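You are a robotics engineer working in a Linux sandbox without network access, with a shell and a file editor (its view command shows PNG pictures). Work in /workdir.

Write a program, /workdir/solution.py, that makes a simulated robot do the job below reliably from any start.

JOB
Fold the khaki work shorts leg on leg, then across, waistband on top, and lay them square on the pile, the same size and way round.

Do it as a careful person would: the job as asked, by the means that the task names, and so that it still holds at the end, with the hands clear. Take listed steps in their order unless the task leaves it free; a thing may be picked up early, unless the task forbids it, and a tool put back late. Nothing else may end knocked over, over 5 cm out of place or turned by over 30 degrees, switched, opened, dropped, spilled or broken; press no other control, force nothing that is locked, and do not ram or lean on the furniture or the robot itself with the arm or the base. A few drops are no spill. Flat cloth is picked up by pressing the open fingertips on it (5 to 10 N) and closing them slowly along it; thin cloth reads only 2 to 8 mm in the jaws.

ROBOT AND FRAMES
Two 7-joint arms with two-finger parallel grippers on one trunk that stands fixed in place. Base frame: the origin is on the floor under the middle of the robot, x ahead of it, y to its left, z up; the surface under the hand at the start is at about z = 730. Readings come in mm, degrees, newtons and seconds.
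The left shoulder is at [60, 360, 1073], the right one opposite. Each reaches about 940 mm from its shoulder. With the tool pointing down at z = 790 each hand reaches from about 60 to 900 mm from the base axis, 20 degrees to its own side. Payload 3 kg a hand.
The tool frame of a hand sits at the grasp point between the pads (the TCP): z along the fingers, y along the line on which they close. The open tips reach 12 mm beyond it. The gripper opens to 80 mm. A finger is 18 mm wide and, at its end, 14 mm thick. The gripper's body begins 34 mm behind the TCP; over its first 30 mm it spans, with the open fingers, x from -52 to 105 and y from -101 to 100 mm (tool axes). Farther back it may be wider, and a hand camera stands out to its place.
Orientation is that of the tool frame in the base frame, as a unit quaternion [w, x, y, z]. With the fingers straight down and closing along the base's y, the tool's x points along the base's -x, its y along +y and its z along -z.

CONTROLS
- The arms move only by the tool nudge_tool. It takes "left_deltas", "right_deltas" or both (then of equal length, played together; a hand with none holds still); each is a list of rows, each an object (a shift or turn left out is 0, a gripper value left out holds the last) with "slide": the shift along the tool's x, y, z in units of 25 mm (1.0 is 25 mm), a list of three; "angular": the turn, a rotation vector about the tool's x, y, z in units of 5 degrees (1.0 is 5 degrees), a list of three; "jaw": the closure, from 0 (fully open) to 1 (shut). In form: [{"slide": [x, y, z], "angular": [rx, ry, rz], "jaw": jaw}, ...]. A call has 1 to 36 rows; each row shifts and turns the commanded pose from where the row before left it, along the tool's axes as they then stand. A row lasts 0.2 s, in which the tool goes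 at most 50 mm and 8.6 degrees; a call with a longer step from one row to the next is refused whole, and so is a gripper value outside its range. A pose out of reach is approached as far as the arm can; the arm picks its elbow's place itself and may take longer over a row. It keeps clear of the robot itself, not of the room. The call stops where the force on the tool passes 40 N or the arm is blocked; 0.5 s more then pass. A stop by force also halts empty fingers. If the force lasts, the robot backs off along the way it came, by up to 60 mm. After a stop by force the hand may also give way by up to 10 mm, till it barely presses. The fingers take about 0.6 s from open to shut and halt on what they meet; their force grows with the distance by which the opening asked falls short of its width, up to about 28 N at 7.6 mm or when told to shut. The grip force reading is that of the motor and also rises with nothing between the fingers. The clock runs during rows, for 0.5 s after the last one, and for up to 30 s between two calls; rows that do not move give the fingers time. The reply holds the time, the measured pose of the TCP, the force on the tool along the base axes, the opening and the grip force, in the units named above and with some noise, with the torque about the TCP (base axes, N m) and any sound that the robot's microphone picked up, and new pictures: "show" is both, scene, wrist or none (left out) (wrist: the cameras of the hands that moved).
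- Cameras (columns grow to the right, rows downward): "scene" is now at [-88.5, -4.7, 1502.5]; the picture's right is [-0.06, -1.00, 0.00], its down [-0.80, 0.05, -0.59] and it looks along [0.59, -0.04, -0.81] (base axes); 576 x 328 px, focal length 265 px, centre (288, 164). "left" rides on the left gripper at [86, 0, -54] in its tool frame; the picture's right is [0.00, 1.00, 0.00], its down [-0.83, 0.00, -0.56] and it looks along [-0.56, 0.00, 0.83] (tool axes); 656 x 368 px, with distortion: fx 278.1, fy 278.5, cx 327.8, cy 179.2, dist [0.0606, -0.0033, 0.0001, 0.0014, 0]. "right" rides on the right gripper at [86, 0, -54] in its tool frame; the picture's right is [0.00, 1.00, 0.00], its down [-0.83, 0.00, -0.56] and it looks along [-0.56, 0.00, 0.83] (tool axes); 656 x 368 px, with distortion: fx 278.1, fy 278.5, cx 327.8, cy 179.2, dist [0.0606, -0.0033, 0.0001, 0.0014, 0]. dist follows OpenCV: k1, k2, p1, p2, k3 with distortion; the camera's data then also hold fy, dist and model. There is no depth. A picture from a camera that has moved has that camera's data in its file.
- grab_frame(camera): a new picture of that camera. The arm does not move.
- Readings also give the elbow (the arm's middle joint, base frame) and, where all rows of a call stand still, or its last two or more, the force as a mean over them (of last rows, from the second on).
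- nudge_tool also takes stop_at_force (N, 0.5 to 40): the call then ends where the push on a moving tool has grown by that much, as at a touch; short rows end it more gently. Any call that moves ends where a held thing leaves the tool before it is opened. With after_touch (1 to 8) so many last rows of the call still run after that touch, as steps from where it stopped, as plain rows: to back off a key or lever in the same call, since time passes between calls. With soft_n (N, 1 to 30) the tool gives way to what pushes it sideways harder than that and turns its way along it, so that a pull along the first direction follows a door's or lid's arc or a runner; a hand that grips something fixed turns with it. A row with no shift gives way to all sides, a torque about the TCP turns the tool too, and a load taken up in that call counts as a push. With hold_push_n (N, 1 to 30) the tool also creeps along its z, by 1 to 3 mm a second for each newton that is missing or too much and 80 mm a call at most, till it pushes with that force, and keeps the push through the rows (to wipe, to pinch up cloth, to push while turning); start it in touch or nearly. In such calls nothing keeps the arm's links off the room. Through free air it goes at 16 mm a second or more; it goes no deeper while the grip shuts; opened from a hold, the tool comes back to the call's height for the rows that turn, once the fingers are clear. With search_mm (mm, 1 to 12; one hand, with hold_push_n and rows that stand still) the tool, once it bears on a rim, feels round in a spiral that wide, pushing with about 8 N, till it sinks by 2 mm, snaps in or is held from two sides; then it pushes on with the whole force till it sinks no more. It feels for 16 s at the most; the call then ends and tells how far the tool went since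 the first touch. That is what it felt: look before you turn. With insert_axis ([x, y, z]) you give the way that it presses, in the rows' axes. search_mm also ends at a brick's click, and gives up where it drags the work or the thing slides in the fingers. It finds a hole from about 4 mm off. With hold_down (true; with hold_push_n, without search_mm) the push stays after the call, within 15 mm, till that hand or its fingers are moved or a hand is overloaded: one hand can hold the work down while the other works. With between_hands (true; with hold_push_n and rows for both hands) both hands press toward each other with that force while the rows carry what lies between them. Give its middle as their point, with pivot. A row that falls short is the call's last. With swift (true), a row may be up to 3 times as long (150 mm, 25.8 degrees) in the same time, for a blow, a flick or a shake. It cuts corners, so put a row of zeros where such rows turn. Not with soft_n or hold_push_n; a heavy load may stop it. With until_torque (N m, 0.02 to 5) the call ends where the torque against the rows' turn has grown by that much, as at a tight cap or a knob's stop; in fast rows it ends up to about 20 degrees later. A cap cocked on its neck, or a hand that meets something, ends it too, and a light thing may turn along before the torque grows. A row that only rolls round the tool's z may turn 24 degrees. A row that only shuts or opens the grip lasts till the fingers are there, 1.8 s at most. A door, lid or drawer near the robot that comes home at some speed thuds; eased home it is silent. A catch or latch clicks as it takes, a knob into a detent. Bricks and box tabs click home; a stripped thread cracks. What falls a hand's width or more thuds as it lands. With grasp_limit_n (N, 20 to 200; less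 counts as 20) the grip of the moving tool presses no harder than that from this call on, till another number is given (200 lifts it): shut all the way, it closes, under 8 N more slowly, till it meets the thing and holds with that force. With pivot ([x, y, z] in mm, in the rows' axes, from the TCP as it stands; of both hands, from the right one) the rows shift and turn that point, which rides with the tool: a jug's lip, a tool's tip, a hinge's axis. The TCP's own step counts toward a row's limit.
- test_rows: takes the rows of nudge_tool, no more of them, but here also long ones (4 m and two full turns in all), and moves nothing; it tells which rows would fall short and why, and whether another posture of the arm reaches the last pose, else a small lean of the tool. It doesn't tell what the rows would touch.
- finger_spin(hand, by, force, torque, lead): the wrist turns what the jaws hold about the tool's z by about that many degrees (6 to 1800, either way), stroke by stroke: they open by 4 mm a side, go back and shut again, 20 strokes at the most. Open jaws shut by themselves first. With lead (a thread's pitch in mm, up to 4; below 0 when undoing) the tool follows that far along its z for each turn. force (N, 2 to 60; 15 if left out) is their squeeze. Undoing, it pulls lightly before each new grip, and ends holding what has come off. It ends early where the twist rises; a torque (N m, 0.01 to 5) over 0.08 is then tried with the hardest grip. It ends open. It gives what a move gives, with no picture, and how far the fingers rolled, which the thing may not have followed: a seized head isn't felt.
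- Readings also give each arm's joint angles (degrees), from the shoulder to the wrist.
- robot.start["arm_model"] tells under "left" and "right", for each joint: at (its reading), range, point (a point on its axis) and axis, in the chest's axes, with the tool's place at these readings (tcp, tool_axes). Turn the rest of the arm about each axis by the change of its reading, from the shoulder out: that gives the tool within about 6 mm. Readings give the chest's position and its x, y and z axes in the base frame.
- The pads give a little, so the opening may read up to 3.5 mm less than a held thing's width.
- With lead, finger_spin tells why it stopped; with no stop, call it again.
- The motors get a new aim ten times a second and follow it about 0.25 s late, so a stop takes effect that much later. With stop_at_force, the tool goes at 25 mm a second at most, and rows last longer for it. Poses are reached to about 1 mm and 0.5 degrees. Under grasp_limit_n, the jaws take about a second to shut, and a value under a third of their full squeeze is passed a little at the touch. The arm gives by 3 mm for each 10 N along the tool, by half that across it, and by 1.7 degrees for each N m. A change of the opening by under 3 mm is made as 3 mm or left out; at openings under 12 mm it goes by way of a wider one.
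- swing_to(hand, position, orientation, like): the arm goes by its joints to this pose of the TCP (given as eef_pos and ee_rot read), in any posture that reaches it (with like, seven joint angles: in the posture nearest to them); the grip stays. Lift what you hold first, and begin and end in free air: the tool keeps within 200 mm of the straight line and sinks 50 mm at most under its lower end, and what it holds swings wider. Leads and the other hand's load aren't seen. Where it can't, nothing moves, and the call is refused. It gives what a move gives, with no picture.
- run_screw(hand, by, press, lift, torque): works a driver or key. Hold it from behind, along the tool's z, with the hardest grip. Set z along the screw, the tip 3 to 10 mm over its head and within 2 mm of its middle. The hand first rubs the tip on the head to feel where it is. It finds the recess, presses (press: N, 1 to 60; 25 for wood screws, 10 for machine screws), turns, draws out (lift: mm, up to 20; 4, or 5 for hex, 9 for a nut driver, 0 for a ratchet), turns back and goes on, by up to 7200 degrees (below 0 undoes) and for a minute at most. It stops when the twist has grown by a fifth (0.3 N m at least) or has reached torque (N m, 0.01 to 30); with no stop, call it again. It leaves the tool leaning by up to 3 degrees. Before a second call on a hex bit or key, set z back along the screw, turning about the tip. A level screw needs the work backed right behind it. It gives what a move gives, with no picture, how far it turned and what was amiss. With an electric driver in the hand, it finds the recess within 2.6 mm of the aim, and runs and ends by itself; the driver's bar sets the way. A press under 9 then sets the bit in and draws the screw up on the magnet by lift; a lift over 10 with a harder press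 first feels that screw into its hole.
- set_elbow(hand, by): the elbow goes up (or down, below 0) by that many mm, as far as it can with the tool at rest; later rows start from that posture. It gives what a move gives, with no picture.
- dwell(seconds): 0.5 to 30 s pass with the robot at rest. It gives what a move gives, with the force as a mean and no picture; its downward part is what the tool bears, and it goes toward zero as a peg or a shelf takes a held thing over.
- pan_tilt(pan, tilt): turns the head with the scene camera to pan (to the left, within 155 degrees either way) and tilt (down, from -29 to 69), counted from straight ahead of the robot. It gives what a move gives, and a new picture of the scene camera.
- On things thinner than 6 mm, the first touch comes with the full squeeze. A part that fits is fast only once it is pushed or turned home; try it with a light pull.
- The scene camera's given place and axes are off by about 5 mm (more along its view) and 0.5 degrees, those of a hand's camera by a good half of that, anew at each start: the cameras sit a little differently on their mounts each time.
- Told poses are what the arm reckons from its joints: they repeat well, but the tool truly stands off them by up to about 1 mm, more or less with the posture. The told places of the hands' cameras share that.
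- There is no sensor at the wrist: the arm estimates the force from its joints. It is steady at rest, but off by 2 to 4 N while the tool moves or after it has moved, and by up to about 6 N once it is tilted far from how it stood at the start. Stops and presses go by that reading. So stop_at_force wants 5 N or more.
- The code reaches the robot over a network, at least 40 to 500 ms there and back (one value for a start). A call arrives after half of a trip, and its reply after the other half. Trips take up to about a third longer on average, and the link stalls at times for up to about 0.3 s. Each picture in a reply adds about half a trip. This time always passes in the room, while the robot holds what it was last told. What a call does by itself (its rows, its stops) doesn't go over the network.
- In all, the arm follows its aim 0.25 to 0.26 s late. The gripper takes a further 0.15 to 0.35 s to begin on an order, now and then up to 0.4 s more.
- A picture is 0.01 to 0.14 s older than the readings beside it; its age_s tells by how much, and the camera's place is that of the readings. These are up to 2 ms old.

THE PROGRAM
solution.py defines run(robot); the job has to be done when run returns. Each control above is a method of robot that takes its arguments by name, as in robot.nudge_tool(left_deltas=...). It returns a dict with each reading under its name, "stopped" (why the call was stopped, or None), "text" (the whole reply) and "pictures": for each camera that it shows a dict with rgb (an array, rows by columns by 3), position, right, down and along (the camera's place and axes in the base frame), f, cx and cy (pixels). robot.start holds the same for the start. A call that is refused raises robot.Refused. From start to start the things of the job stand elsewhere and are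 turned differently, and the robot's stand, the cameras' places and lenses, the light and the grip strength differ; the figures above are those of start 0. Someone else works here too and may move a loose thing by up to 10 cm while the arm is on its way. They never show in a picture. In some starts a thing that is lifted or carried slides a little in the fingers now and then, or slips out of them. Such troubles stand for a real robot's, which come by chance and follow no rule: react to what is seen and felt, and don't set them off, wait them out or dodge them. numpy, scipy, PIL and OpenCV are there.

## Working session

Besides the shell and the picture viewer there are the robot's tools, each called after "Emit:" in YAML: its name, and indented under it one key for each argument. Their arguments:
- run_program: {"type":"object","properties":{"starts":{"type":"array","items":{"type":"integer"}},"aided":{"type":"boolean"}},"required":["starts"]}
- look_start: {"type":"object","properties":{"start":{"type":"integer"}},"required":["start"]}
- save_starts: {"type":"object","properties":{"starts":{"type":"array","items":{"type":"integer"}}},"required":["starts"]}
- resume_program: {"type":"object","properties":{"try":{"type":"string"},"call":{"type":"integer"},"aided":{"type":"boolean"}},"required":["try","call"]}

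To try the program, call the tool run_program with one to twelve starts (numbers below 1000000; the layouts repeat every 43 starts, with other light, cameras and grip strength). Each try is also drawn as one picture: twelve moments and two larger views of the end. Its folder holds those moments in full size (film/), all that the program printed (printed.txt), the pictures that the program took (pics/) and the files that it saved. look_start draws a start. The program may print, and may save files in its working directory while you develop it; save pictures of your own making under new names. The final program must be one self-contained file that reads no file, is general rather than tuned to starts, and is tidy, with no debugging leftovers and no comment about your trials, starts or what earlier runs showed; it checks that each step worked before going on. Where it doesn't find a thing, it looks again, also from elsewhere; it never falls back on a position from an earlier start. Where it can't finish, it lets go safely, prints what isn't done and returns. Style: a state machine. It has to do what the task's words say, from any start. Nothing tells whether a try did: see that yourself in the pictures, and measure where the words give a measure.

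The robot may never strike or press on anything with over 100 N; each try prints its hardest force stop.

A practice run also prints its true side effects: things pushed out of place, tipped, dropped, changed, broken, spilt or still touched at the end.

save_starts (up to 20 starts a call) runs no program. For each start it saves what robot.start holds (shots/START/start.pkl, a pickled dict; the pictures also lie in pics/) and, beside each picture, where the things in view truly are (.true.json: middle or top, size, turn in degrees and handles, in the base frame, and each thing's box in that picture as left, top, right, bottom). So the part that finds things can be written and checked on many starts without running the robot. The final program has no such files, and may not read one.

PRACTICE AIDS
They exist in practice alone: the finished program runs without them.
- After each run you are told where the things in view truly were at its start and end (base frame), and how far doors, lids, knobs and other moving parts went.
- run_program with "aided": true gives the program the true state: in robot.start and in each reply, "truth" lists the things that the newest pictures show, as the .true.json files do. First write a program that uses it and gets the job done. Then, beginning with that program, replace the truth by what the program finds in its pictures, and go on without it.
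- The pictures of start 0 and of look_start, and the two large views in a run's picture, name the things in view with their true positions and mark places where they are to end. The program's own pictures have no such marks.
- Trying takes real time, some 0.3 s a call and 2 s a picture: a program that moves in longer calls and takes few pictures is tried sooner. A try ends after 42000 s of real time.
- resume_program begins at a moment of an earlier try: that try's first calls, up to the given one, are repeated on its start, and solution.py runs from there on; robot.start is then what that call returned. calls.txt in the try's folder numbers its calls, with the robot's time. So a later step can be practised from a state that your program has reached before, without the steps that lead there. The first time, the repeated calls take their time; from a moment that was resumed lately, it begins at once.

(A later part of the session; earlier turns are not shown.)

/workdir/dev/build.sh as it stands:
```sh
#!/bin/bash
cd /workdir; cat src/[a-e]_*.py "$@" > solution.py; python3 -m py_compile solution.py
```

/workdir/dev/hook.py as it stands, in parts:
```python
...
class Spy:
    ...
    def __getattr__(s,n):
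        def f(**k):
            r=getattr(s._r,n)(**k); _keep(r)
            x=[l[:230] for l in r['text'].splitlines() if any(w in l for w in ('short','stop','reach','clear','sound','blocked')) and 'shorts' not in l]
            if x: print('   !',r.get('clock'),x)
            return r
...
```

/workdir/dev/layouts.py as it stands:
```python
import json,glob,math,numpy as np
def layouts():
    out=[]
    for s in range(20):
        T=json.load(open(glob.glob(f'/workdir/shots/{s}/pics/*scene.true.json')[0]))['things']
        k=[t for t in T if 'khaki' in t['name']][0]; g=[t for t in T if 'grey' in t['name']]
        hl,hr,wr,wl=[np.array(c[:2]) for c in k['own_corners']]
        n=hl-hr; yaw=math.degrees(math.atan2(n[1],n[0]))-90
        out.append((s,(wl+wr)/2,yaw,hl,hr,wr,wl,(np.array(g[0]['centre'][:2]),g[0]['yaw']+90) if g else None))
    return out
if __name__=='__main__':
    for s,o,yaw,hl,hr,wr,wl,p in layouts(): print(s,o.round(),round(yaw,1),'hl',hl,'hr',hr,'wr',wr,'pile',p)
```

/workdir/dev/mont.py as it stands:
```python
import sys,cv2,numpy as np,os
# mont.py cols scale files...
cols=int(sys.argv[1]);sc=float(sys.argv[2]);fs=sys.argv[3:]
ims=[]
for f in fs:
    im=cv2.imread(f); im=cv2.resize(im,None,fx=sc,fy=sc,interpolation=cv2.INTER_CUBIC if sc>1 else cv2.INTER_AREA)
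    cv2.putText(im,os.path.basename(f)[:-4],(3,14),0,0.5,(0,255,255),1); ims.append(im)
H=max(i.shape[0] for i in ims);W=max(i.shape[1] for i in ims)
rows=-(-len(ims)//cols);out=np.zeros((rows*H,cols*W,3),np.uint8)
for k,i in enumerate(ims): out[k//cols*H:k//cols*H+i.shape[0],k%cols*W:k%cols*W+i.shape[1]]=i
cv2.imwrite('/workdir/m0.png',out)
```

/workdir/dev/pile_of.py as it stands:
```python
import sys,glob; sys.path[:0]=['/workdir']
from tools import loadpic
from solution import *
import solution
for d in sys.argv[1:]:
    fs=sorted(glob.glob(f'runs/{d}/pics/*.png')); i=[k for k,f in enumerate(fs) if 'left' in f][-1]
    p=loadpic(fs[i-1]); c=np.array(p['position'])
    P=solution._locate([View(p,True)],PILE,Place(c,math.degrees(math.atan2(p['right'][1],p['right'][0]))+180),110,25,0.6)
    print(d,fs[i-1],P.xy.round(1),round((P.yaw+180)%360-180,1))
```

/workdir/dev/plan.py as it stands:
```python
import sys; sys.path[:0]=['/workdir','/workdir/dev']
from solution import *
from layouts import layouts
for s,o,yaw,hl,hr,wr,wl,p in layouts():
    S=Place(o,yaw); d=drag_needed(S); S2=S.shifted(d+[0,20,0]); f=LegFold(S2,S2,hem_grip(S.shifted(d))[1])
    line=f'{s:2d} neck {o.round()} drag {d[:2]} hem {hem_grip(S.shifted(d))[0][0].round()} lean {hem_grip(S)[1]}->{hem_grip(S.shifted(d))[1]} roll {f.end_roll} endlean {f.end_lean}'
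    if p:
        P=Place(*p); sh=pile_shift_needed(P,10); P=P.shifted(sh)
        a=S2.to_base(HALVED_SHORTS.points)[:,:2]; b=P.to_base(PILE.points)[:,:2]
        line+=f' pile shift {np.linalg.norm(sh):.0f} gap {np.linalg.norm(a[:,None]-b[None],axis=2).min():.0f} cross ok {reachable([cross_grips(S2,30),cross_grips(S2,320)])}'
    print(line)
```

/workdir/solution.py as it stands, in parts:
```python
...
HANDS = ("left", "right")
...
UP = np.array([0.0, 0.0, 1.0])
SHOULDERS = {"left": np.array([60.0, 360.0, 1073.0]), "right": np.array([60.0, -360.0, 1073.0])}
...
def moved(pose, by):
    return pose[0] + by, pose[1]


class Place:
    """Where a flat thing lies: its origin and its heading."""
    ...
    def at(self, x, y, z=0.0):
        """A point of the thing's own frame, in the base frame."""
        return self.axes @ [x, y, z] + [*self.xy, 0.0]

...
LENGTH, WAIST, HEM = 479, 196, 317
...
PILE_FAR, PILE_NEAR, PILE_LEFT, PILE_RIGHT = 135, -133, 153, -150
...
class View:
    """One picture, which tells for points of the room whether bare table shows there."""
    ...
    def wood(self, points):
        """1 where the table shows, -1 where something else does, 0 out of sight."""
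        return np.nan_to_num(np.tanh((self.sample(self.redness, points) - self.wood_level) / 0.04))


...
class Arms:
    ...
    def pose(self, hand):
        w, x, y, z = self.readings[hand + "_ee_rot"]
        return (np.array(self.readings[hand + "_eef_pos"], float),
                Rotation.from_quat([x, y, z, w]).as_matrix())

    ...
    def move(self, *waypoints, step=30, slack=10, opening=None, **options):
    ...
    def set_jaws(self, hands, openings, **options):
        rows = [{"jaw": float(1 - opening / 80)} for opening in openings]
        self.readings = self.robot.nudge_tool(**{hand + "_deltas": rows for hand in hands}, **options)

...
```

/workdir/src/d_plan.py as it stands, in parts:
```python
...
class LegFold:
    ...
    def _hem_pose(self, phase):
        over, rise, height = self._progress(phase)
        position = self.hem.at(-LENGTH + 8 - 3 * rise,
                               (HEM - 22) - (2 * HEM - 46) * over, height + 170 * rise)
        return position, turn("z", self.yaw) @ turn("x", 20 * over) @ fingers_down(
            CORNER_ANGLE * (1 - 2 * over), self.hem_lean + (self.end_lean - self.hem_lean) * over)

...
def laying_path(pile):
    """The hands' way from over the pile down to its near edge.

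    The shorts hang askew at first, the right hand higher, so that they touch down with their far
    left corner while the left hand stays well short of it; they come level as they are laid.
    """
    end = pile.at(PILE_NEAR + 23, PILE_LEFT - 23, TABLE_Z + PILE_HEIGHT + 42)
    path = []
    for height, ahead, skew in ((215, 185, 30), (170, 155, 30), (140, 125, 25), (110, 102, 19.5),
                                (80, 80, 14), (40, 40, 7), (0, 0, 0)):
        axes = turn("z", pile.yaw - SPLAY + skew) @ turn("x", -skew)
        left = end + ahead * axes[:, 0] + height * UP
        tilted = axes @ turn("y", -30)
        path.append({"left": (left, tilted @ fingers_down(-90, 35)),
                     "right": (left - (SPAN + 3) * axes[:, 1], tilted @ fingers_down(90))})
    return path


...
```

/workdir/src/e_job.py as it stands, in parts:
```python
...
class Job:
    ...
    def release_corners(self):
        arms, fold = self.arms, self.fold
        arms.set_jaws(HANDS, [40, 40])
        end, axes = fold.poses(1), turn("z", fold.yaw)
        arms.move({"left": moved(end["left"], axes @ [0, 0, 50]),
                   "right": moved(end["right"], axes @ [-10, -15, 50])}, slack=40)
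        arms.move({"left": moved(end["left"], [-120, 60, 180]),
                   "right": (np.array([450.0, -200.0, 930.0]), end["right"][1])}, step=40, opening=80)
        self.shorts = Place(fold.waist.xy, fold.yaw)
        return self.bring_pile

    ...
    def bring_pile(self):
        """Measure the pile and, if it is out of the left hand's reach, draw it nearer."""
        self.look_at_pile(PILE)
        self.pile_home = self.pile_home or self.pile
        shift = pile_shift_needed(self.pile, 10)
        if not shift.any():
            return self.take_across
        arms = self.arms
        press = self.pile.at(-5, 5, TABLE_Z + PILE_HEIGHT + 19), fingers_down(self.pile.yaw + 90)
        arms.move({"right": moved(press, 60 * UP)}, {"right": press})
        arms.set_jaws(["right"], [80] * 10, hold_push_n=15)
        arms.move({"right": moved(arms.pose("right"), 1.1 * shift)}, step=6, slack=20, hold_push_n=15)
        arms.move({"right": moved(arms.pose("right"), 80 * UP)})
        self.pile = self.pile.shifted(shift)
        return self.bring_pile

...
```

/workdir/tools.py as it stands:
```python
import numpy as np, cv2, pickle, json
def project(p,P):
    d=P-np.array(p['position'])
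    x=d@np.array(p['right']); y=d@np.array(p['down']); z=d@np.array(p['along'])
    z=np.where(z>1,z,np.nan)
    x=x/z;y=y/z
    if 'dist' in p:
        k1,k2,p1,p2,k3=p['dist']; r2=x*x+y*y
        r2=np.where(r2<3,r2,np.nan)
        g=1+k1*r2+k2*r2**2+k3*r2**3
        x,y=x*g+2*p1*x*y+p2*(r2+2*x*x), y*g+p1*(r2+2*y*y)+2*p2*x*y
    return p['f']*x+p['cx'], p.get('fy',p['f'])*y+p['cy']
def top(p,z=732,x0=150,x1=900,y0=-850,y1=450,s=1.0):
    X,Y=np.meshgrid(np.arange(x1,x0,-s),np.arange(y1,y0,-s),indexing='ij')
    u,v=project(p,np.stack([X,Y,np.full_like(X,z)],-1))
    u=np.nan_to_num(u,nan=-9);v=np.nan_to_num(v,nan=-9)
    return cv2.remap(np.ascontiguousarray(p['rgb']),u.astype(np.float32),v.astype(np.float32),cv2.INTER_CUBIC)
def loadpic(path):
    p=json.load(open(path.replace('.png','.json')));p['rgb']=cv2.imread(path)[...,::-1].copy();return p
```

```bash
cd /workdir; cat dev/top.py | head -20; python3 dev/mont.py 2 1.0 $(for s in 5 17 2 0 10 13; do ls runs/034_start$s/pics/*_right.png | tail -2 | head -1; done)
```

```text
import sys,os; sys.path.insert(0,'/workdir')
from tools import *
# top.py cols z x0 x1 y0 y1 mm_per_px files
cols=int(sys.argv[1]);z,x0,x1,y0,y1,s=map(float,sys.argv[2:8]);ims=[]
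for f in sys.argv[8:]:
    im=top(loadpic(f),z,x0,x1,y0,y1,s)[...,::-1]; im=(255*(im/255.)**0.7).astype(np.uint8).copy()
    for x in range(int(x0//100+1)*100,int(x1),100):
        for y in range(int(y0//100+1)*100,int(y1),100): cv2.drawMarker(im,(int((y1-y)/s),int((x1-x)/s)),(255,255,255),0,5)
    cv2.putText(im,f.split('/')[-3]+' '+os.path.basename(f)[:-4],(3,14),0,0.45,(0,255,255),1); ims.append(im)
H,W=ims[0].shape[:2];rows=-(-len(ims)//cols);out=np.zeros((rows*H,cols*W,3),np.uint8)
for k,i in enumerate(ims): out[k//cols*H:k//cols*H+H,k%cols*W:k%cols*W+W]=i
cv2.imwrite('/workdir/m0.png',out)
```

View /workdir/m0.png

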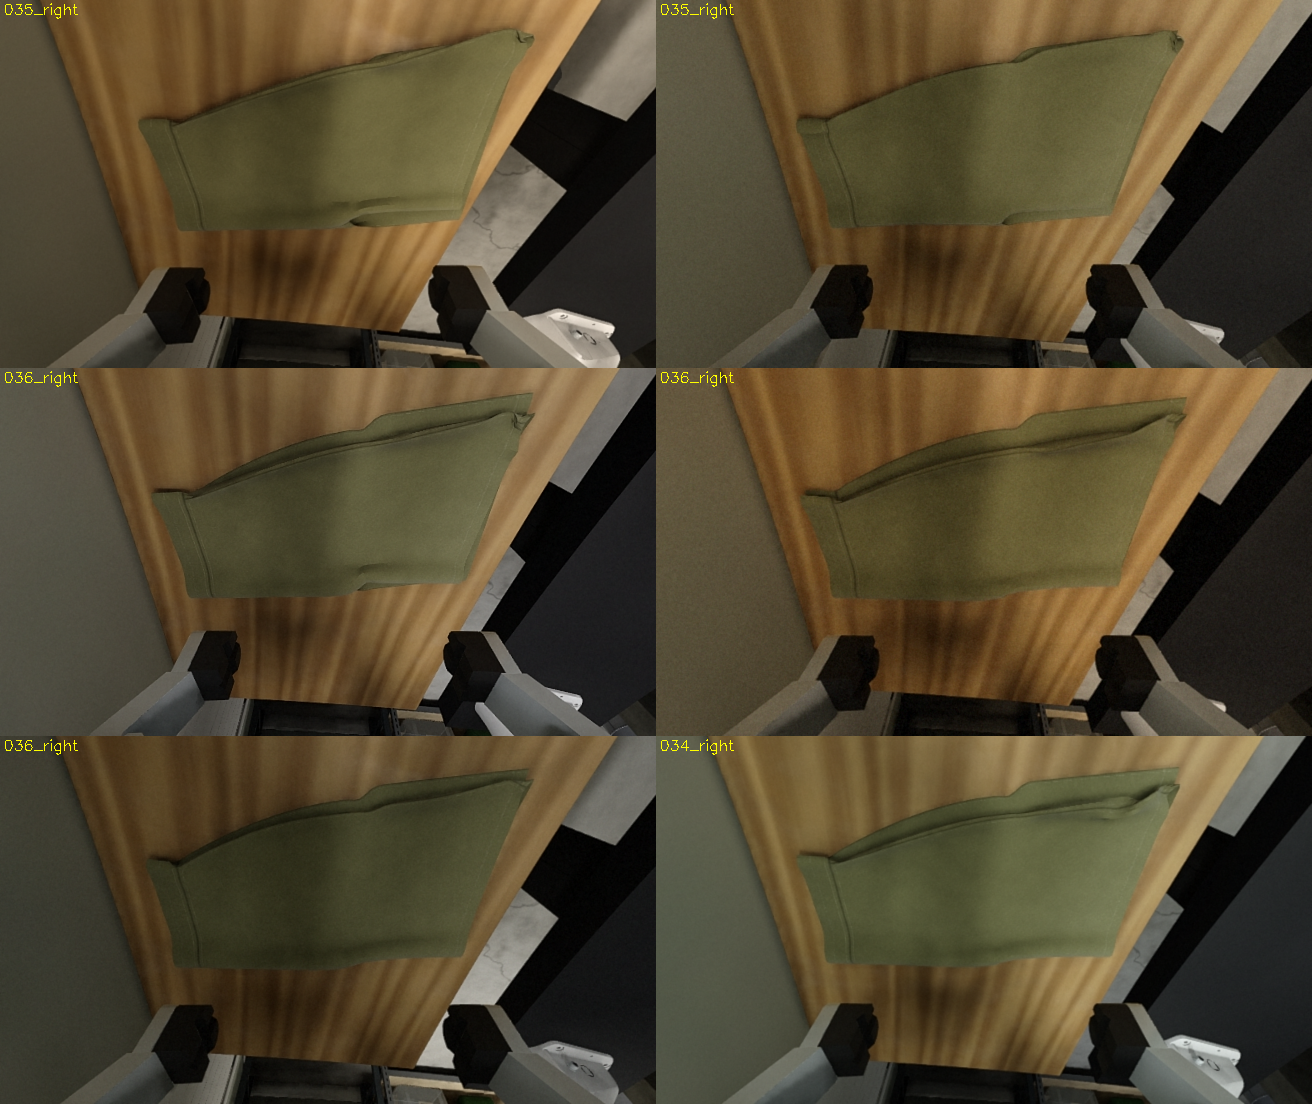

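```bash
cd /workdir; python3 - <<'EOF'
p='src/d_plan.py'; s=open(p).read()
s=s.replace("(HEM - 22) - (2 * HEM - 46) * over","(HEM - 22) - (2 * HEM - 41) * over")
s=s.replace("pile.at(PILE_NEAR + 23, PILE_LEFT - 23,","pile.at(PILE_NEAR + 38, PILE_LEFT - 26,")
s=s.replace("""((215, 185, 30), (170, 155, 30), (140, 125, 25), (110, 102, 19.5),
                                (80, 80, 14), (40, 40, 7), (0, 0, 0))""","""((215, 225, 30), (170, 195, 30), (140, 165, 25), (110, 135, 19.5),
                                (80, 108, 14), (40, 65, 7), (10, 25, 1), (0, 0, 0))""")
open(p,'w').write(s)
p='src/e_job.py'; s=open(p).read()
s=s.replace("""        arms.set_jaws(HANDS, [40, 40])
        end, axes""","""        arms.set_jaws(HANDS, [40])
        arms.set_jaws(["right"], [80])
        end, axes""")
s=s.replace("""        arms.set_jaws(["right"], [80] * 10, hold_push_n=15)
        arms.move({"right": moved(arms.pose("right"), 1.1 * shift)}, step=6, slack=20, hold_push_n=15)
""","""        arms.set_jaws(["right"], [80] * 12, hold_push_n=6)
        press = moved(arms.pose("right"), -4 * UP)
        arms.move({"right": press})
        arms.move({"right": moved(arms.pose("right"), 1.1 * shift)}, step=6, slack=20)
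""")
open(p,'w').write(s)
p='dev/hook.py'; s=open(p).read()
s=s.replace("            if x: print('   !'","            if n=='nudge_tool' and abs(r['right_force'][2])>11: print('   F',r['clock'],r['right_force'],r['right_eef_pos'])\n            if x: print('   !'")
s=s.replace("and 'shorts' not in l]","and 'shorts' not in l and 'so far' not in l]")
open(p,'w').write(s)
EOF
dev/build.sh dev/hook.py; python3 dev/plan.py 2>&1 | tail -1; sed -i 's/drag_needed(S)/drag_needed(S,S)/' dev/plan.py; python3 dev/plan.py | grep -o '^.. \|pile.*' | paste -s | fold -w 200; python3 - <<'EOF'
import sys; sys.path.insert(0,'/workdir')
from solution import *
for poses in laying_path(Place((554,-556.4),-6.1)):
    position,axes=poses['left']; t=position-207*axes[:,2]-SHOULDERS['left']; al=t@axes[:,2]; ac=math.sqrt(t@t-al**2); print(position.round(),round(math.hypot(ac-88,al)))
EOF
```

```text
TypeError: drag_needed() missing 1 required positional argument: 'at_hem'
   	 0 	pile shift 0 gap 157 cross ok True	   	 1 	pile shift 0 gap 179 cross ok True	   	 2 	pile shift 55 gap 121 cross ok True	   	 3 	pile shift 145 g
ap 161 cross ok True	   	 4 	pile shift 20 gap 161 cross ok True	   	 5 	pile shift 0 gap 186 cross ok True	   	 6 	   	 7 	pile shift 15 gap 148 cross ok T
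rue	   	 8 	pile shift 95 gap 32 cross ok True	   	 9 	   	10 	pile shift 65 gap 172 cross ok True	   	11 	pile shift 35 gap 170 cross ok True	   	
12 	pile shift 0 gap 153 cross ok True	   	13 	pile shift 0 gap 186 cross ok True	   	14 	pile shift 0 gap 173 cross ok True	   	15 	pile shift 70 gap 168 cr
oss ok True	   	16 	pile shift 0 gap 111 cross ok True	   	17 	pile shift 180 gap 26 cross ok True	   	18 	pile shift 30 gap 156 cross ok True	   	19 	
pile shift 15 gap 169 cross ok True
[ 682. -336. 1019.] 712
[ 654. -347.  974.] 707
[ 631. -372.  944.] 714
[ 605. -393.  914.] 719
[ 580. -409.  884.] 723
[ 538. -421.  844.] 719
[ 498. -423.  814.] 710
[ 473. -420.  804.] 699
```

Emit:
run_program:
  starts: [9,16,13,0,17,2]
  aided: true

```text
start 9: the program ran to its end; ended at 104 s after 44 calls; force stops 0; side effects: none; picture: runs/035_start9/film.png
truly, at the start (base frame, mm): khaki work shorts middle [523.0, 127.0, 733.0], its own corners (two of the hem, then the upper outer ends) [[282.0, 442.0, 737.0], [289.0, -192.0, 737.0], [767.0, -68.0, 737.0], [762.0, 324.0, 741.0]], the middle of its top edge [765.0, 130.0, 732.0], 100% lying open
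truly, at the end (base frame, mm): khaki work shorts middle [551.0, -481.0, 771.0], its own corners (two of the hem, then the upper outer ends) [[642.0, -606.0, 763.0], [679.0, -617.0, 779.0], [714.0, -465.0, 765.0], [699.0, -487.0, 787.0]], the middle of its top edge [642.0, -307.0, 787.0], 32% lying open; folded grey shorts middle [563.0, -493.0, 754.0], turned -70.0 degrees; folded blue shorts middle [551.0, -483.0, 738.0], turned -73.0 degrees
take_corners 30.8 w 6.4 3.1
   drag [0. 0.]
   RIGHT_HEM (753, 159) 3.4 sh 1.00 err (-2, -3) moved (11, -3)
fold_over 35.6 w 3.0 3.0
   HALVED_SHORTS (753, 147) 1.8 sh 0.97 TRUE yaw 3.1 at (755, 160) wl-wr (-14, -15, 17) hl-hr (0, 2, 17) neck (-3, -24, 755) top 759
   ! 68.3 ['stopped in row 4 (right hand): the held thing left the tool; the commanded pose is now the measured one']
take_across 77.4 w 7.2 8.2
RESULT 98.4 a -130..151 n -156..154 size 310x281 top 793 C [(-118, 144, 782), (-130, -122, 777), (67, -156, 779), (139, 154, 779)] hl,hr,wr,wl [(36, -133, 763), (67, -156, 779), (151, -25, 765), (130, -41, 787)] neck (138, 148, 787)

start 16: the program ran to its end; ended at 108 s after 45 calls; force stops 0; side effects: none; picture: runs/035_start16/film.png
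truly, at the start (base frame, mm): khaki work shorts middle [583.0, 120.0, 733.0], its own corners (two of the hem, then the upper outer ends) [[329.0, 424.0, 737.0], [362.0, -209.0, 736.0], [835.0, -65.0, 737.0], [813.0, 327.0, 741.0]], the middle of its top edge [825.0, 133.0, 732.0], 100% lying open; folded grey shorts middle [548.0, -415.0, 754.0], turned -73.0 degrees; folded blue shorts middle [539.0, -407.0, 738.0], turned -76.0 degrees
truly, at the end (base frame, mm): khaki work shorts middle [538.0, -396.0, 773.0], its own corners (two of the hem, then the upper outer ends) [[625.0, -518.0, 767.0], [633.0, -509.0, 763.0], [703.0, -407.0, 765.0], [686.0, -411.0, 781.0]], the middle of its top edge [647.0, -226.0, 776.0], 31% lying open; folded grey shorts middle [548.0, -415.0, 754.0], turned -73.0 degrees; folded blue shorts middle [539.0, -407.0, 738.0], turned -76.0 degrees
take_corners 37.2 w 7.6 2.9
   drag [-5.  5.]
   RIGHT_HEM (814, 175) 6.0 sh 1.00 err (-1, 5) moved (23, -3)
fold_over 43.1 w 3.6 2.5
   HALVED_SHORTS (811, 169) 5.9 sh 0.92 TRUE yaw 6.0 at (815, 168) wl-wr (-5, 7, 19) hl-hr (7, 22, 10) neck (1, -6, 737) top 763
   ! 73.8 ['stopped in row 4 (left hand): the held thing left the tool; the commanded pose is now the measured one']
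take_across 82.8 w 8.6 7.6
RESULT 102.6 a -131..151 n -124..152 size 276x282 top 800 C [(-111, 151, 788), (-131, -100, 787), (78, -124, 773), (150, 152, 776)] hl,hr,wr,wl [(44, -121, 767), (54, -115, 763), (151, -38, 765), (133, -37, 781)] neck (150, 152, 776)

start 13: the program ran to its end; ended at 93 s after 44 calls; force stops 0; side effects: none; picture: runs/035_start13/film.png
truly, at the start (base frame, mm): khaki work shorts middle [528.0, 119.0, 733.0], its own corners (two of the hem, then the upper outer ends) [[266.0, 416.0, 736.0], [316.0, -216.0, 736.0], [785.0, -60.0, 737.0], [753.0, 332.0, 741.0]], the middle of its top edge [769.0, 138.0, 732.0], 100% lying open; folded grey shorts middle [552.0, -502.0, 754.0], turned -74.0 degrees; folded blue shorts middle [543.0, -494.0, 738.0], turned -77.0 degrees
truly, at the end (base frame, mm): khaki work shorts middle [533.0, -482.0, 773.0], its own corners (two of the hem, then the upper outer ends) [[611.0, -601.0, 763.0], [645.0, -602.0, 763.0], [694.0, -454.0, 765.0], [686.0, -481.0, 784.0]], the middle of its top edge [622.0, -300.0, 769.0], 31% lying open; folded grey shorts middle [552.0, -502.0, 754.0], turned -74.0 degrees; folded blue shorts middle [543.0, -494.0, 738.0], turned -77.0 degrees
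take_corners 30.8 w 6.4 2.9
   drag [0. 0.]
   RIGHT_HEM (757, 175) 7.9 sh 1.00 err (2, -1) moved (11, -4)
fold_over 36.1 w 3.2 2.9
   HALVED_SHORTS (756, 163) 6.5 sh 0.97 TRUE yaw 7.1 at (759, 169) wl-wr (-9, -5, 17) hl-hr (13, 7, 15) neck (-1, -14, 751) top 760
take_across 68.8 w 7.2 7.8
RESULT 89.3 a -118..150 n -133..181 size 314x268 top 803 C [(-113, 157, 789), (-118, -133, 772), (75, -131, 776), (120, 181, 761)] hl,hr,wr,wl [(29, -111, 763), (62, -122, 763), (150, 7, 765), (135, -17, 784)] neck (123, 175, 769)

start 0: the program ran to its end; ended at 80 s after 36 calls; force stops 0; side effects: work shorts is still touched; picture: runs/035_start0/film.png
truly, at the start (base frame, mm): khaki work shorts middle [533.0, -30.0, 733.0], its own corners (two of the hem, then the upper outer ends) [[279.0, 274.0, 737.0], [312.0, -359.0, 736.0], [785.0, -215.0, 737.0], [764.0, 177.0, 741.0]], the middle of its top edge [775.0, -17.0, 732.0], 100% lying open; folded grey shorts middle [455.0, -535.0, 754.0], turned -89.0 degrees; folded blue shorts middle [447.0, -537.0, 738.0], turned -92.0 degrees
truly, at the end (base frame, mm): khaki work shorts middle [511.0, -60.0, 918.0], its own corners (two of the hem, then the upper outer ends) [[527.0, -243.0, 853.0], [473.0, -94.0, 731.0], [539.0, -87.0, 769.0], [571.0, -125.0, 802.0]], the middle of its top edge [546.0, 61.0, 807.0], 10% lying open; folded grey shorts middle [455.0, -535.0, 754.0], turned -89.0 degrees
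take_corners 33.2 w 6.8 2.8
   drag [ 0. 70.]
   RIGHT_HEM (763, 90) 8.0 sh 0.91 err (2, -2) moved (22, -16)
fold_over 40.1 w 3.5 2.7
   HALVED_SHORTS (761, 82) 6.9 sh 0.97 TRUE yaw 6.9 at (763, 83) wl-wr (-3, 1, 20) hl-hr (7, 10, 20) neck (1, -10, 744) top 764
EXC Trouble('not all layers were caught') [('g', 669), ('take_across', 568)]

start 17: the program ran to its end; ended at 104 s after 51 calls; force stops 1, the hardest at 126 N; side effects: shorts pile was pushed out of place; work shorts is still touched; picture: runs/035_start17/film.png
truly, at the start (base frame, mm): khaki work shorts middle [533.0, 20.0, 733.0], its own corners (two of the hem, then the upper outer ends) [[279.0, 324.0, 737.0], [312.0, -309.0, 736.0], [785.0, -165.0, 737.0], [763.0, 227.0, 741.0]], the middle of its top edge [775.0, 33.0, 732.0], 100% lying open; folded grey shorts middle [588.0, -574.0, 754.0], turned -112.0 degrees; folded blue shorts middle [594.0, -559.0, 738.0], turned -115.0 degrees
truly, at the end (base frame, mm): khaki work shorts middle [782.0, -318.0, 971.0], its own corners (two of the hem, then the upper outer ends) [[769.0, -447.0, 951.0], [810.0, -490.0, 957.0], [788.0, -410.0, 842.0], [840.0, -411.0, 881.0]], the middle of its top edge [806.0, -259.0, 801.0], 9% lying open; folded grey shorts middle [615.0, -403.0, 754.0], turned -107.0 degrees; folded blue shorts middle [617.0, -393.0, 738.0], turned -110.0 degrees
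take_corners 32.2 w 4.0 3.0
   drag [ 0. 35.]
   RIGHT_HEM (770, 111) 9.2 sh 0.86 err (2, -4) moved (34, -18)
fold_over 38.5 w 4.0 2.9
   F 58.7 [-3.2, 1.3, 11.5] [587.1, -566.2, 772.4]
   F 76.5 [-5.4, 0.8, 13.6] [613.4, -409.9, 772.4]
   F 77.7 [-1.7, -4.5, 12.6] [614.1, -394.8, 772.2]
   HALVED_SHORTS (774, 97) 7.3 sh 0.89 TRUE yaw 8.6 at (772, 109) wl-wr (-9, -15, 20) hl-hr (4, 9, 20) neck (-1, -24, 753) top 763
   ! 95.6 ['stopped in row 4 (right hand): the held thing left the tool; the commanded pose is now the measured one']
take_across 100.8 w 6.8 8.2
   ! 104.3 ['stopped in row 15 (right hand): the force on the tool passed its limit at 126 N (the readings are from after the stop); the commanded pose is now the measured one']
EXC Trouble('a move was stopped: stopped in row 15 (right hand): the force on the tool passed its limit at 126 N (the readings are from after the stop); the commanded pose is now the measured one') [('lay_on_pile', 574), ('move', 251)]

start 2: the program ran to its end; ended at 126 s after 57 calls; force stops 0; side effects: shorts pile was pushed out of place; picture: runs/035_start2/film.png
truly, at the start (base frame, mm): khaki work shorts middle [533.0, 20.0, 733.0], its own corners (two of the hem, then the upper outer ends) [[279.0, 324.0, 737.0], [312.0, -309.0, 736.0], [785.0, -165.0, 737.0], [763.0, 227.0, 741.0]], the middle of its top edge [775.0, 33.0, 732.0], 100% lying open; folded grey shorts middle [580.0, -552.0, 754.0], turned -99.0 degrees; folded blue shorts middle [576.0, -544.0, 738.0], turned -102.0 degrees
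truly, at the end (base frame, mm): khaki work shorts middle [568.0, -473.0, 772.0], its own corners (two of the hem, then the upper outer ends) [[588.0, -631.0, 766.0], [608.0, -664.0, 752.0], [724.0, -532.0, 764.0], [706.0, -554.0, 777.0]], the middle of its top edge [739.0, -359.0, 779.0], 33% lying open; folded grey shorts middle [575.0, -498.0, 754.0], turned -101.0 degrees; folded blue shorts middle [573.0, -490.0, 738.0], turned -104.0 degrees
take_corners 31.3 w 3.1 2.5
   drag [ 0. 30.]
   RIGHT_HEM (762, 113) 8.5 sh 0.84 err (4, 5) moved (26, -9)
fold_over 37.9 w 3.1 2.5
   F 60.0 [0.2, 1.0, 11.2] [570.2, -546.3, 772.2]
   PILE (569, -516) -11.5 sh 0.99 err (-8, 2) -0.5
   F 74.9 [-2.0, -0.4, 12.6] [565.9, -512.3, 772.3]
   F 76.7 [4.5, -7.9, 12.2] [562.5, -488.1, 772.2]
   HALVED_SHORTS (759, 91) 6.8 sh 0.88 TRUE yaw 7.5 at (760, 97) wl-wr (2, -1, 16) hl-hr (5, 24, 12) neck (4, -9, 741) top 762
take_across 107.3 w 8.7 8.7
   ! 126.2 ['right hand out of reach, approached as far as the arm can: row 5 (row 5: joint 5, 6 at its end (1 is at the shoulder); short by 7.0 mm and 2.0 degrees)']
EXC Trouble('the left hand did not get to [ 560.  400. 1080.]') [('g', 669), ('check_laying', 586), ('move', 254)]
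```

View /workdir/runs/035_start17/film.png

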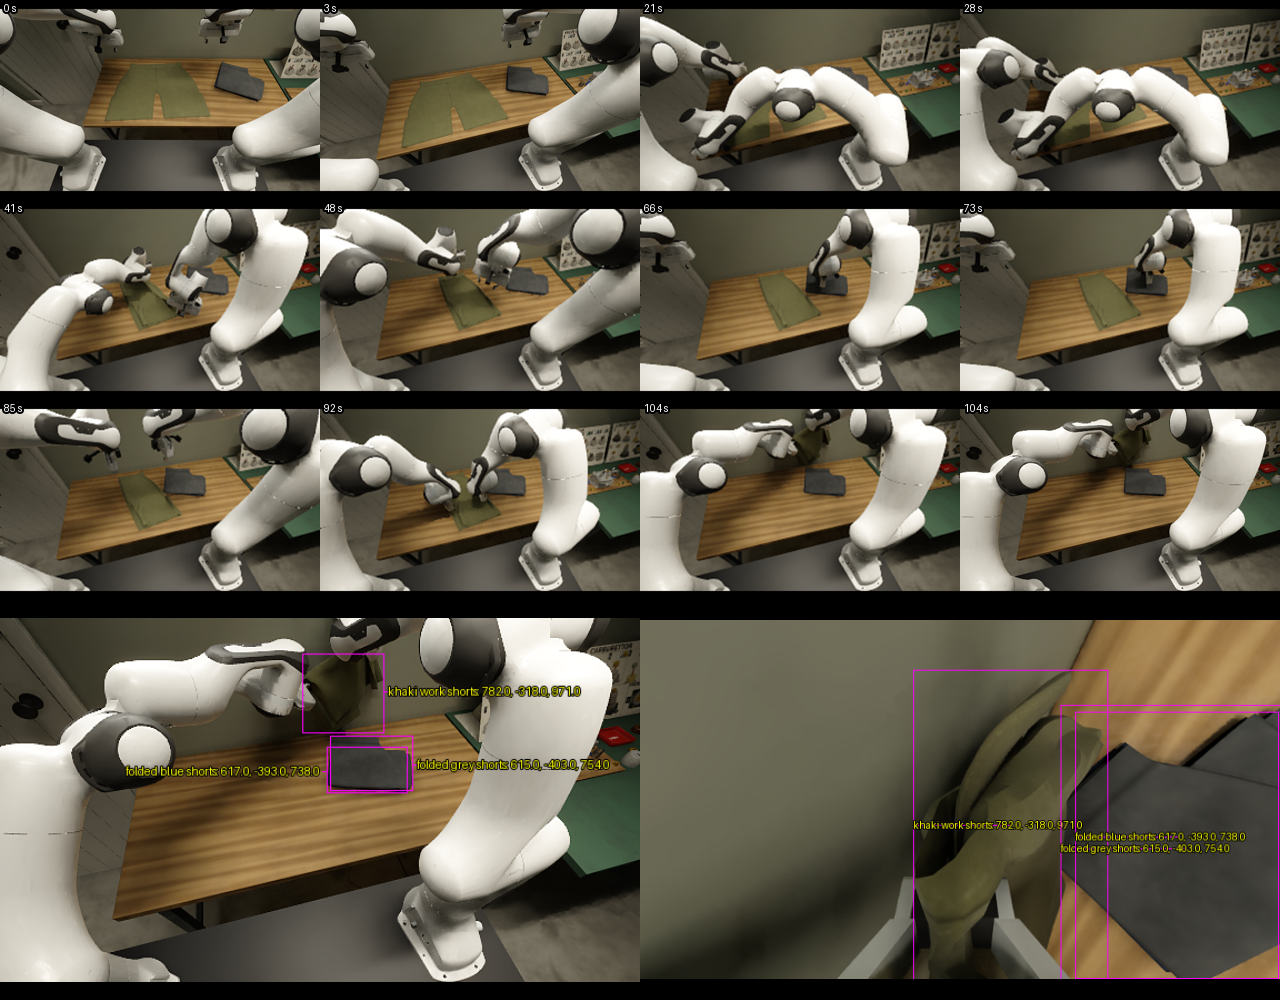

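```bash
cd /workdir; cat tools.py | head -30; python3 - <<'EOF'
import sys,glob; sys.path[:0]=['/workdir','/workdir/dev']
from tools import *
from solution import *
from layouts import layouts
# table edges from the scene picture
for s,o,yaw,hl,hr,wr,wl,p in layouts():
    pic=loadpic(glob.glob(f'shots/{s}/pics/*scene.png')[0]); v=View(pic,False)
    ys=np.arange(-700,400,10.); xs=np.arange(700,1100,2.)
    P=np.stack(np.meshgrid(xs,ys,[730.],indexing='ij'),-1)[:,:,0]; w=v.wood(P)
    c=np.pad(w.cumsum(0),((1,0),(0,0))); k=10; st=-(c[2*k:]-2*c[k:-k]+c[:-2*k])/(2*k)
    i=st.shape[0]-1-st[::-1].argmax(0); ok=st.max(0)>0.5; X=xs[i+k]
    best=max(((np.abs(X[ok]-a-b*ys[ok])<6).sum(),a,b) for a in range(760,1000,3) for b in np.linspace(-.2,.2,41))
    print(s,'neck',o.round(),round(yaw,1),'far edge x0',best[1],'yaw',round(-math.degrees(best[2]),1),'n',best[0],'gap at neck',round(best[1]+best[2]*o[1]-o[0]), 'gap at pile',None if not p else round(best[1]+best[2]*p[0][1]-p[0][0]))
P=Place((615,-403),-17)
for poses in laying_path(P)[:2]: print(poses['left'][0].round(),poses['right'][0].round())
EOF
ls runs/035_start17/film runs/035_start17/pics | tail -20
```

```text
import numpy as np, cv2, pickle, json
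def project(p,P):
    d=P-np.array(p['position'])
    x=d@np.array(p['right']); y=d@np.array(p['down']); z=d@np.array(p['along'])
    z=np.where(z>1,z,np.nan)
    x=x/z;y=y/z
    if 'dist' in p:
        k1,k2,p1,p2,k3=p['dist']; r2=x*x+y*y
        r2=np.where(r2<3,r2,np.nan)
        g=1+k1*r2+k2*r2**2+k3*r2**3
        x,y=x*g+2*p1*x*y+p2*(r2+2*x*x), y*g+p1*(r2+2*y*y)+2*p2*x*y
    return p['f']*x+p['cx'], p.get('fy',p['f'])*y+p['cy']
def top(p,z=732,x0=150,x1=900,y0=-850,y1=450,s=1.0):
    X,Y=np.meshgrid(np.arange(x1,x0,-s),np.arange(y1,y0,-s),indexing='ij')
    u,v=project(p,np.stack([X,Y,np.full_like(X,z)],-1))
    u=np.nan_to_num(u,nan=-9);v=np.nan_to_num(v,nan=-9)
    return cv2.remap(np.ascontiguousarray(p['rgb']),u.astype(np.float32),v.astype(np.float32),cv2.INTER_CUBIC)
def loadpic(path):
    p=json.load(open(path.replace('.png','.json')));p['rgb']=cv2.imread(path)[...,::-1].copy();return p
0 neck [774. -19.] 3.0 far edge x0 871 yaw -0.0 n 98 gap at neck 96 gap at pile 416
1 neck [776. 110.] 7.9 far edge x0 862 yaw -0.6 n 108 gap at neck 87 gap at pile 384
2 neck [774.  31.] 3.0 far edge x0 877 yaw -0.6 n 103 gap at neck 103 gap at pile 291
3 neck [774. -69.] 3.0 far edge x0 847 yaw -0.6 n 91 gap at neck 72 gap at pile 256
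4 neck [774. -19.] 3.0 far edge x0 841 yaw -0.6 n 109 gap at neck 66 gap at pile 276
5 neck [858.  96.] 3.4 far edge x0 949 yaw -0.0 n 96 gap at neck 91 gap at pile 388
6 neck [824. -19.] 3.0 far edge x0 910 yaw -0.6 n 83 gap at neck 86 gap at pile None
7 neck [774.  31.] 3.0 far edge x0 862 yaw -1.1 n 110 gap at neck 89 gap at pile 288
8 neck [774.  81.] 3.0 far edge x0 847 yaw -0.6 n 87 gap at neck 74 gap at pile 250
9 neck [764. 128.] 0.6 far edge x0 853 yaw -0.6 n 105 gap at neck 90 gap at pile None
10 neck [818.  78.] 2.4 far edge x0 919 yaw -0.0 n 93 gap at neck 101 gap at pile 351
11 neck [824.  81.] 3.0 far edge x0 898 yaw 0.6 n 103 gap at neck 73 gap at pile 255
12 neck [774.  31.] 3.0 far edge x0 865 yaw -0.0 n 107 gap at neck 91 gap at pile 385
13 neck [769. 136.] 4.5 far edge x0 829 yaw -0.0 n 104 gap at neck 60 gap at pile 277
14 neck [816.  74.] 3.2 far edge x0 841 yaw -0.0 n 97 gap at neck 25 gap at pile 360
15 neck [774. -69.] 3.0 far edge x0 859 yaw -0.0 n 104 gap at neck 85 gap at pile 273
16 neck [824. 131.] 3.0 far edge x0 913 yaw -0.0 n 103 gap at neck 89 gap at pile 365
17 neck [774.  31.] 3.0 far edge x0 853 yaw -0.0 n 110 gap at neck 79 gap at pile 265
18 neck [774.  31.] 3.0 far edge x0 844 yaw -0.6 n 109 gap at neck 70 gap at pile 298
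19 neck [774.  31.] 3.0 far edge x0 856 yaw -0.0 n 105 gap at neck 82 gap at pile 300
[ 782. -211. 1019.] [ 817. -389. 1124.]
[ 753. -217.  974.] [ 787. -395. 1079.]
000_scene.json
000_scene.png
002_scene.json
002_scene.png
005_right.json
005_right.png
013_left.json
013_left.png
023_right.json
023_right.png
032_right.json
032_right.png
041_right.json
041_right.png
050_right.json
050_right.png
053_left.json
053_left.png
054_right.json
054_right.png
```

```bash
cd /workdir; python3 dev/mont.py 2 1.0 $(for s in 9 16 13; do ls runs/035_start$s/pics/*_right.png | tail -2; done)
```

```text
(no output)
```

View /workdir/m0.png

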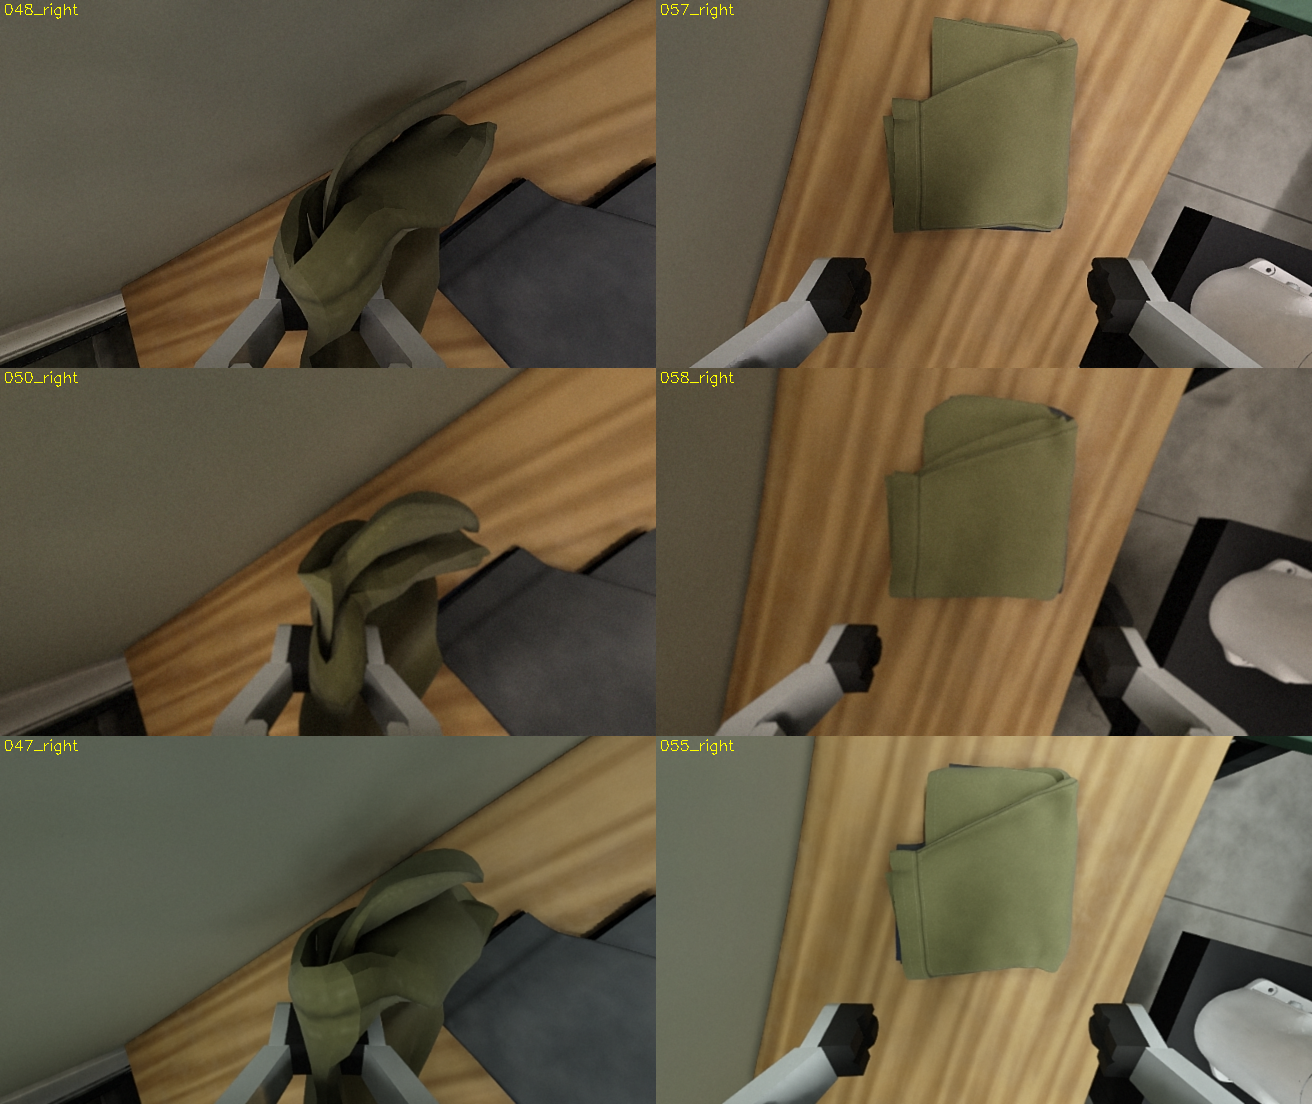

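```bash
cd /workdir; sed -n 1,40p dev/kin.py; for s in 16 13 9; do echo start $s $(grep "$(grep take_across runs/035_start$s/printed.txt | cut -d' ' -f2) s" runs/035_start$s/calls.txt); done; python3 dev/pile_of.py 035_start16 035_start13 035_start9; python3 - <<'EOF'
import pickle
s=pickle.load(open('/workdir/shots/0/start.pkl','rb'))
for j in s['arm_model']['right']['joints'] if 'joints' in s['arm_model']['right'] else []: print(j['range'],end=' ')
print(s['arm_model']['right'].keys(), [k for k in s])
EOF
```

```text
import numpy as np, pickle, math, sys
sys.path.insert(0,'/workdir/dev')
from lib import *
S=pickle.load(open('/workdir/shots/0/start.pkl','rb'))
CH=np.array([0,0,1073.])
class Arm:
    def __init__(s,h):
        m=S['arm_model'][h]; s.at=np.array(m['at']); s.rng=np.array(m['range']); s.pt=np.array(m['point'])+CH
        s.ax=np.array(m['axis']); s.ax/=np.linalg.norm(s.ax,axis=1)[:,None]; s.tcp=np.array(m['tcp'])+CH; s.R=np.array(m['tool_axes']).T; s.q=s.at.copy()
    def fk(s,q):
        R=np.eye(3);t=np.zeros(3);P=[];A=[]
        for i in range(7):
            P.append(R@s.pt[i]+t);A.append(R@s.ax[i])
            r=rotv(s.ax[i],q[i]-s.at[i]); t=R@(s.pt[i]-r@s.pt[i])+t; R=R@r
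        return R@s.tcp+t,R@s.R,np.array(P),np.array(A)
    def ik(s,p,R,q=None,it=120):
        q=(s.q if q is None else q).copy()
        for k in range(it):
            t,Q,P,A=s.fk(q)
            e=np.r_[(p-t)/300,Rot.from_matrix(R@Q.T).as_rotvec()]
            if np.linalg.norm(e)<1e-3 and k>10: break
            J=np.vstack([np.cross(A,t-P).T/300,A.T]); Ji=J.T@np.linalg.inv(J@J.T+1e-3*np.eye(6))
            mid=s.rng.mean(1);half=np.ptp(s.rng,axis=1)/2; g=-((q-mid)/half)**7*0.3; g[2]-=q[2]/1500
            if k>it*0.6: g*=0
            dq=Ji@np.clip(e,-.2,.2)+(np.eye(7)-Ji@J)@g
            q=np.clip(q+np.degrees(dq),s.rng[:,0]+1,s.rng[:,1]-1)
        t,Q,P,A=s.fk(q); s.q=q
        return q,np.linalg.norm(p-t),math.degrees(Rot.from_matrix(R@Q.T).magnitude()),P
def wrist(h,p,R):
    d=np.array(p)-207*R[:,2]-np.array([60,360 if h=='left' else -360,1073]); dz=d@R[:,2]; dr=math.sqrt(d@d-dz*dz)
    return math.hypot(dr-88,dz)
start 16 36 82.8 s nudge_tool
start 13 35 68.8 s nudge_tool
start 9 35 77.4 s nudge_tool
035_start16 runs/035_start16/pics/034_right.png [ 545.6 -414. ] 15.6
035_start13 runs/035_start13/pics/032_right.png [ 548.5 -500.3] 15.7
035_start9 runs/035_start9/pics/032_right.png [ 562.1 -493.6] 19.6
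dict_keys(['at', 'range', 'point', 'axis', 'slides', 'tcp', 'tool_axes']) ['stopped', 'text', 'clock', 'left_eef_pos', 'left_ee_rot', 'left_force', 'left_wrist_torque', 'left_width', 'left_finger_force', 'left_joint angles', 'left_elbow', 'right_eef_pos', 'right_ee_rot', 'right_force', 'right_wrist_torque', 'right_width', 'right_finger_force', 'right_joint angles', 'right_elbow', 'chest position', 'chest axes', 'head pan, tilt', 'pictures', 'arm_model']
```

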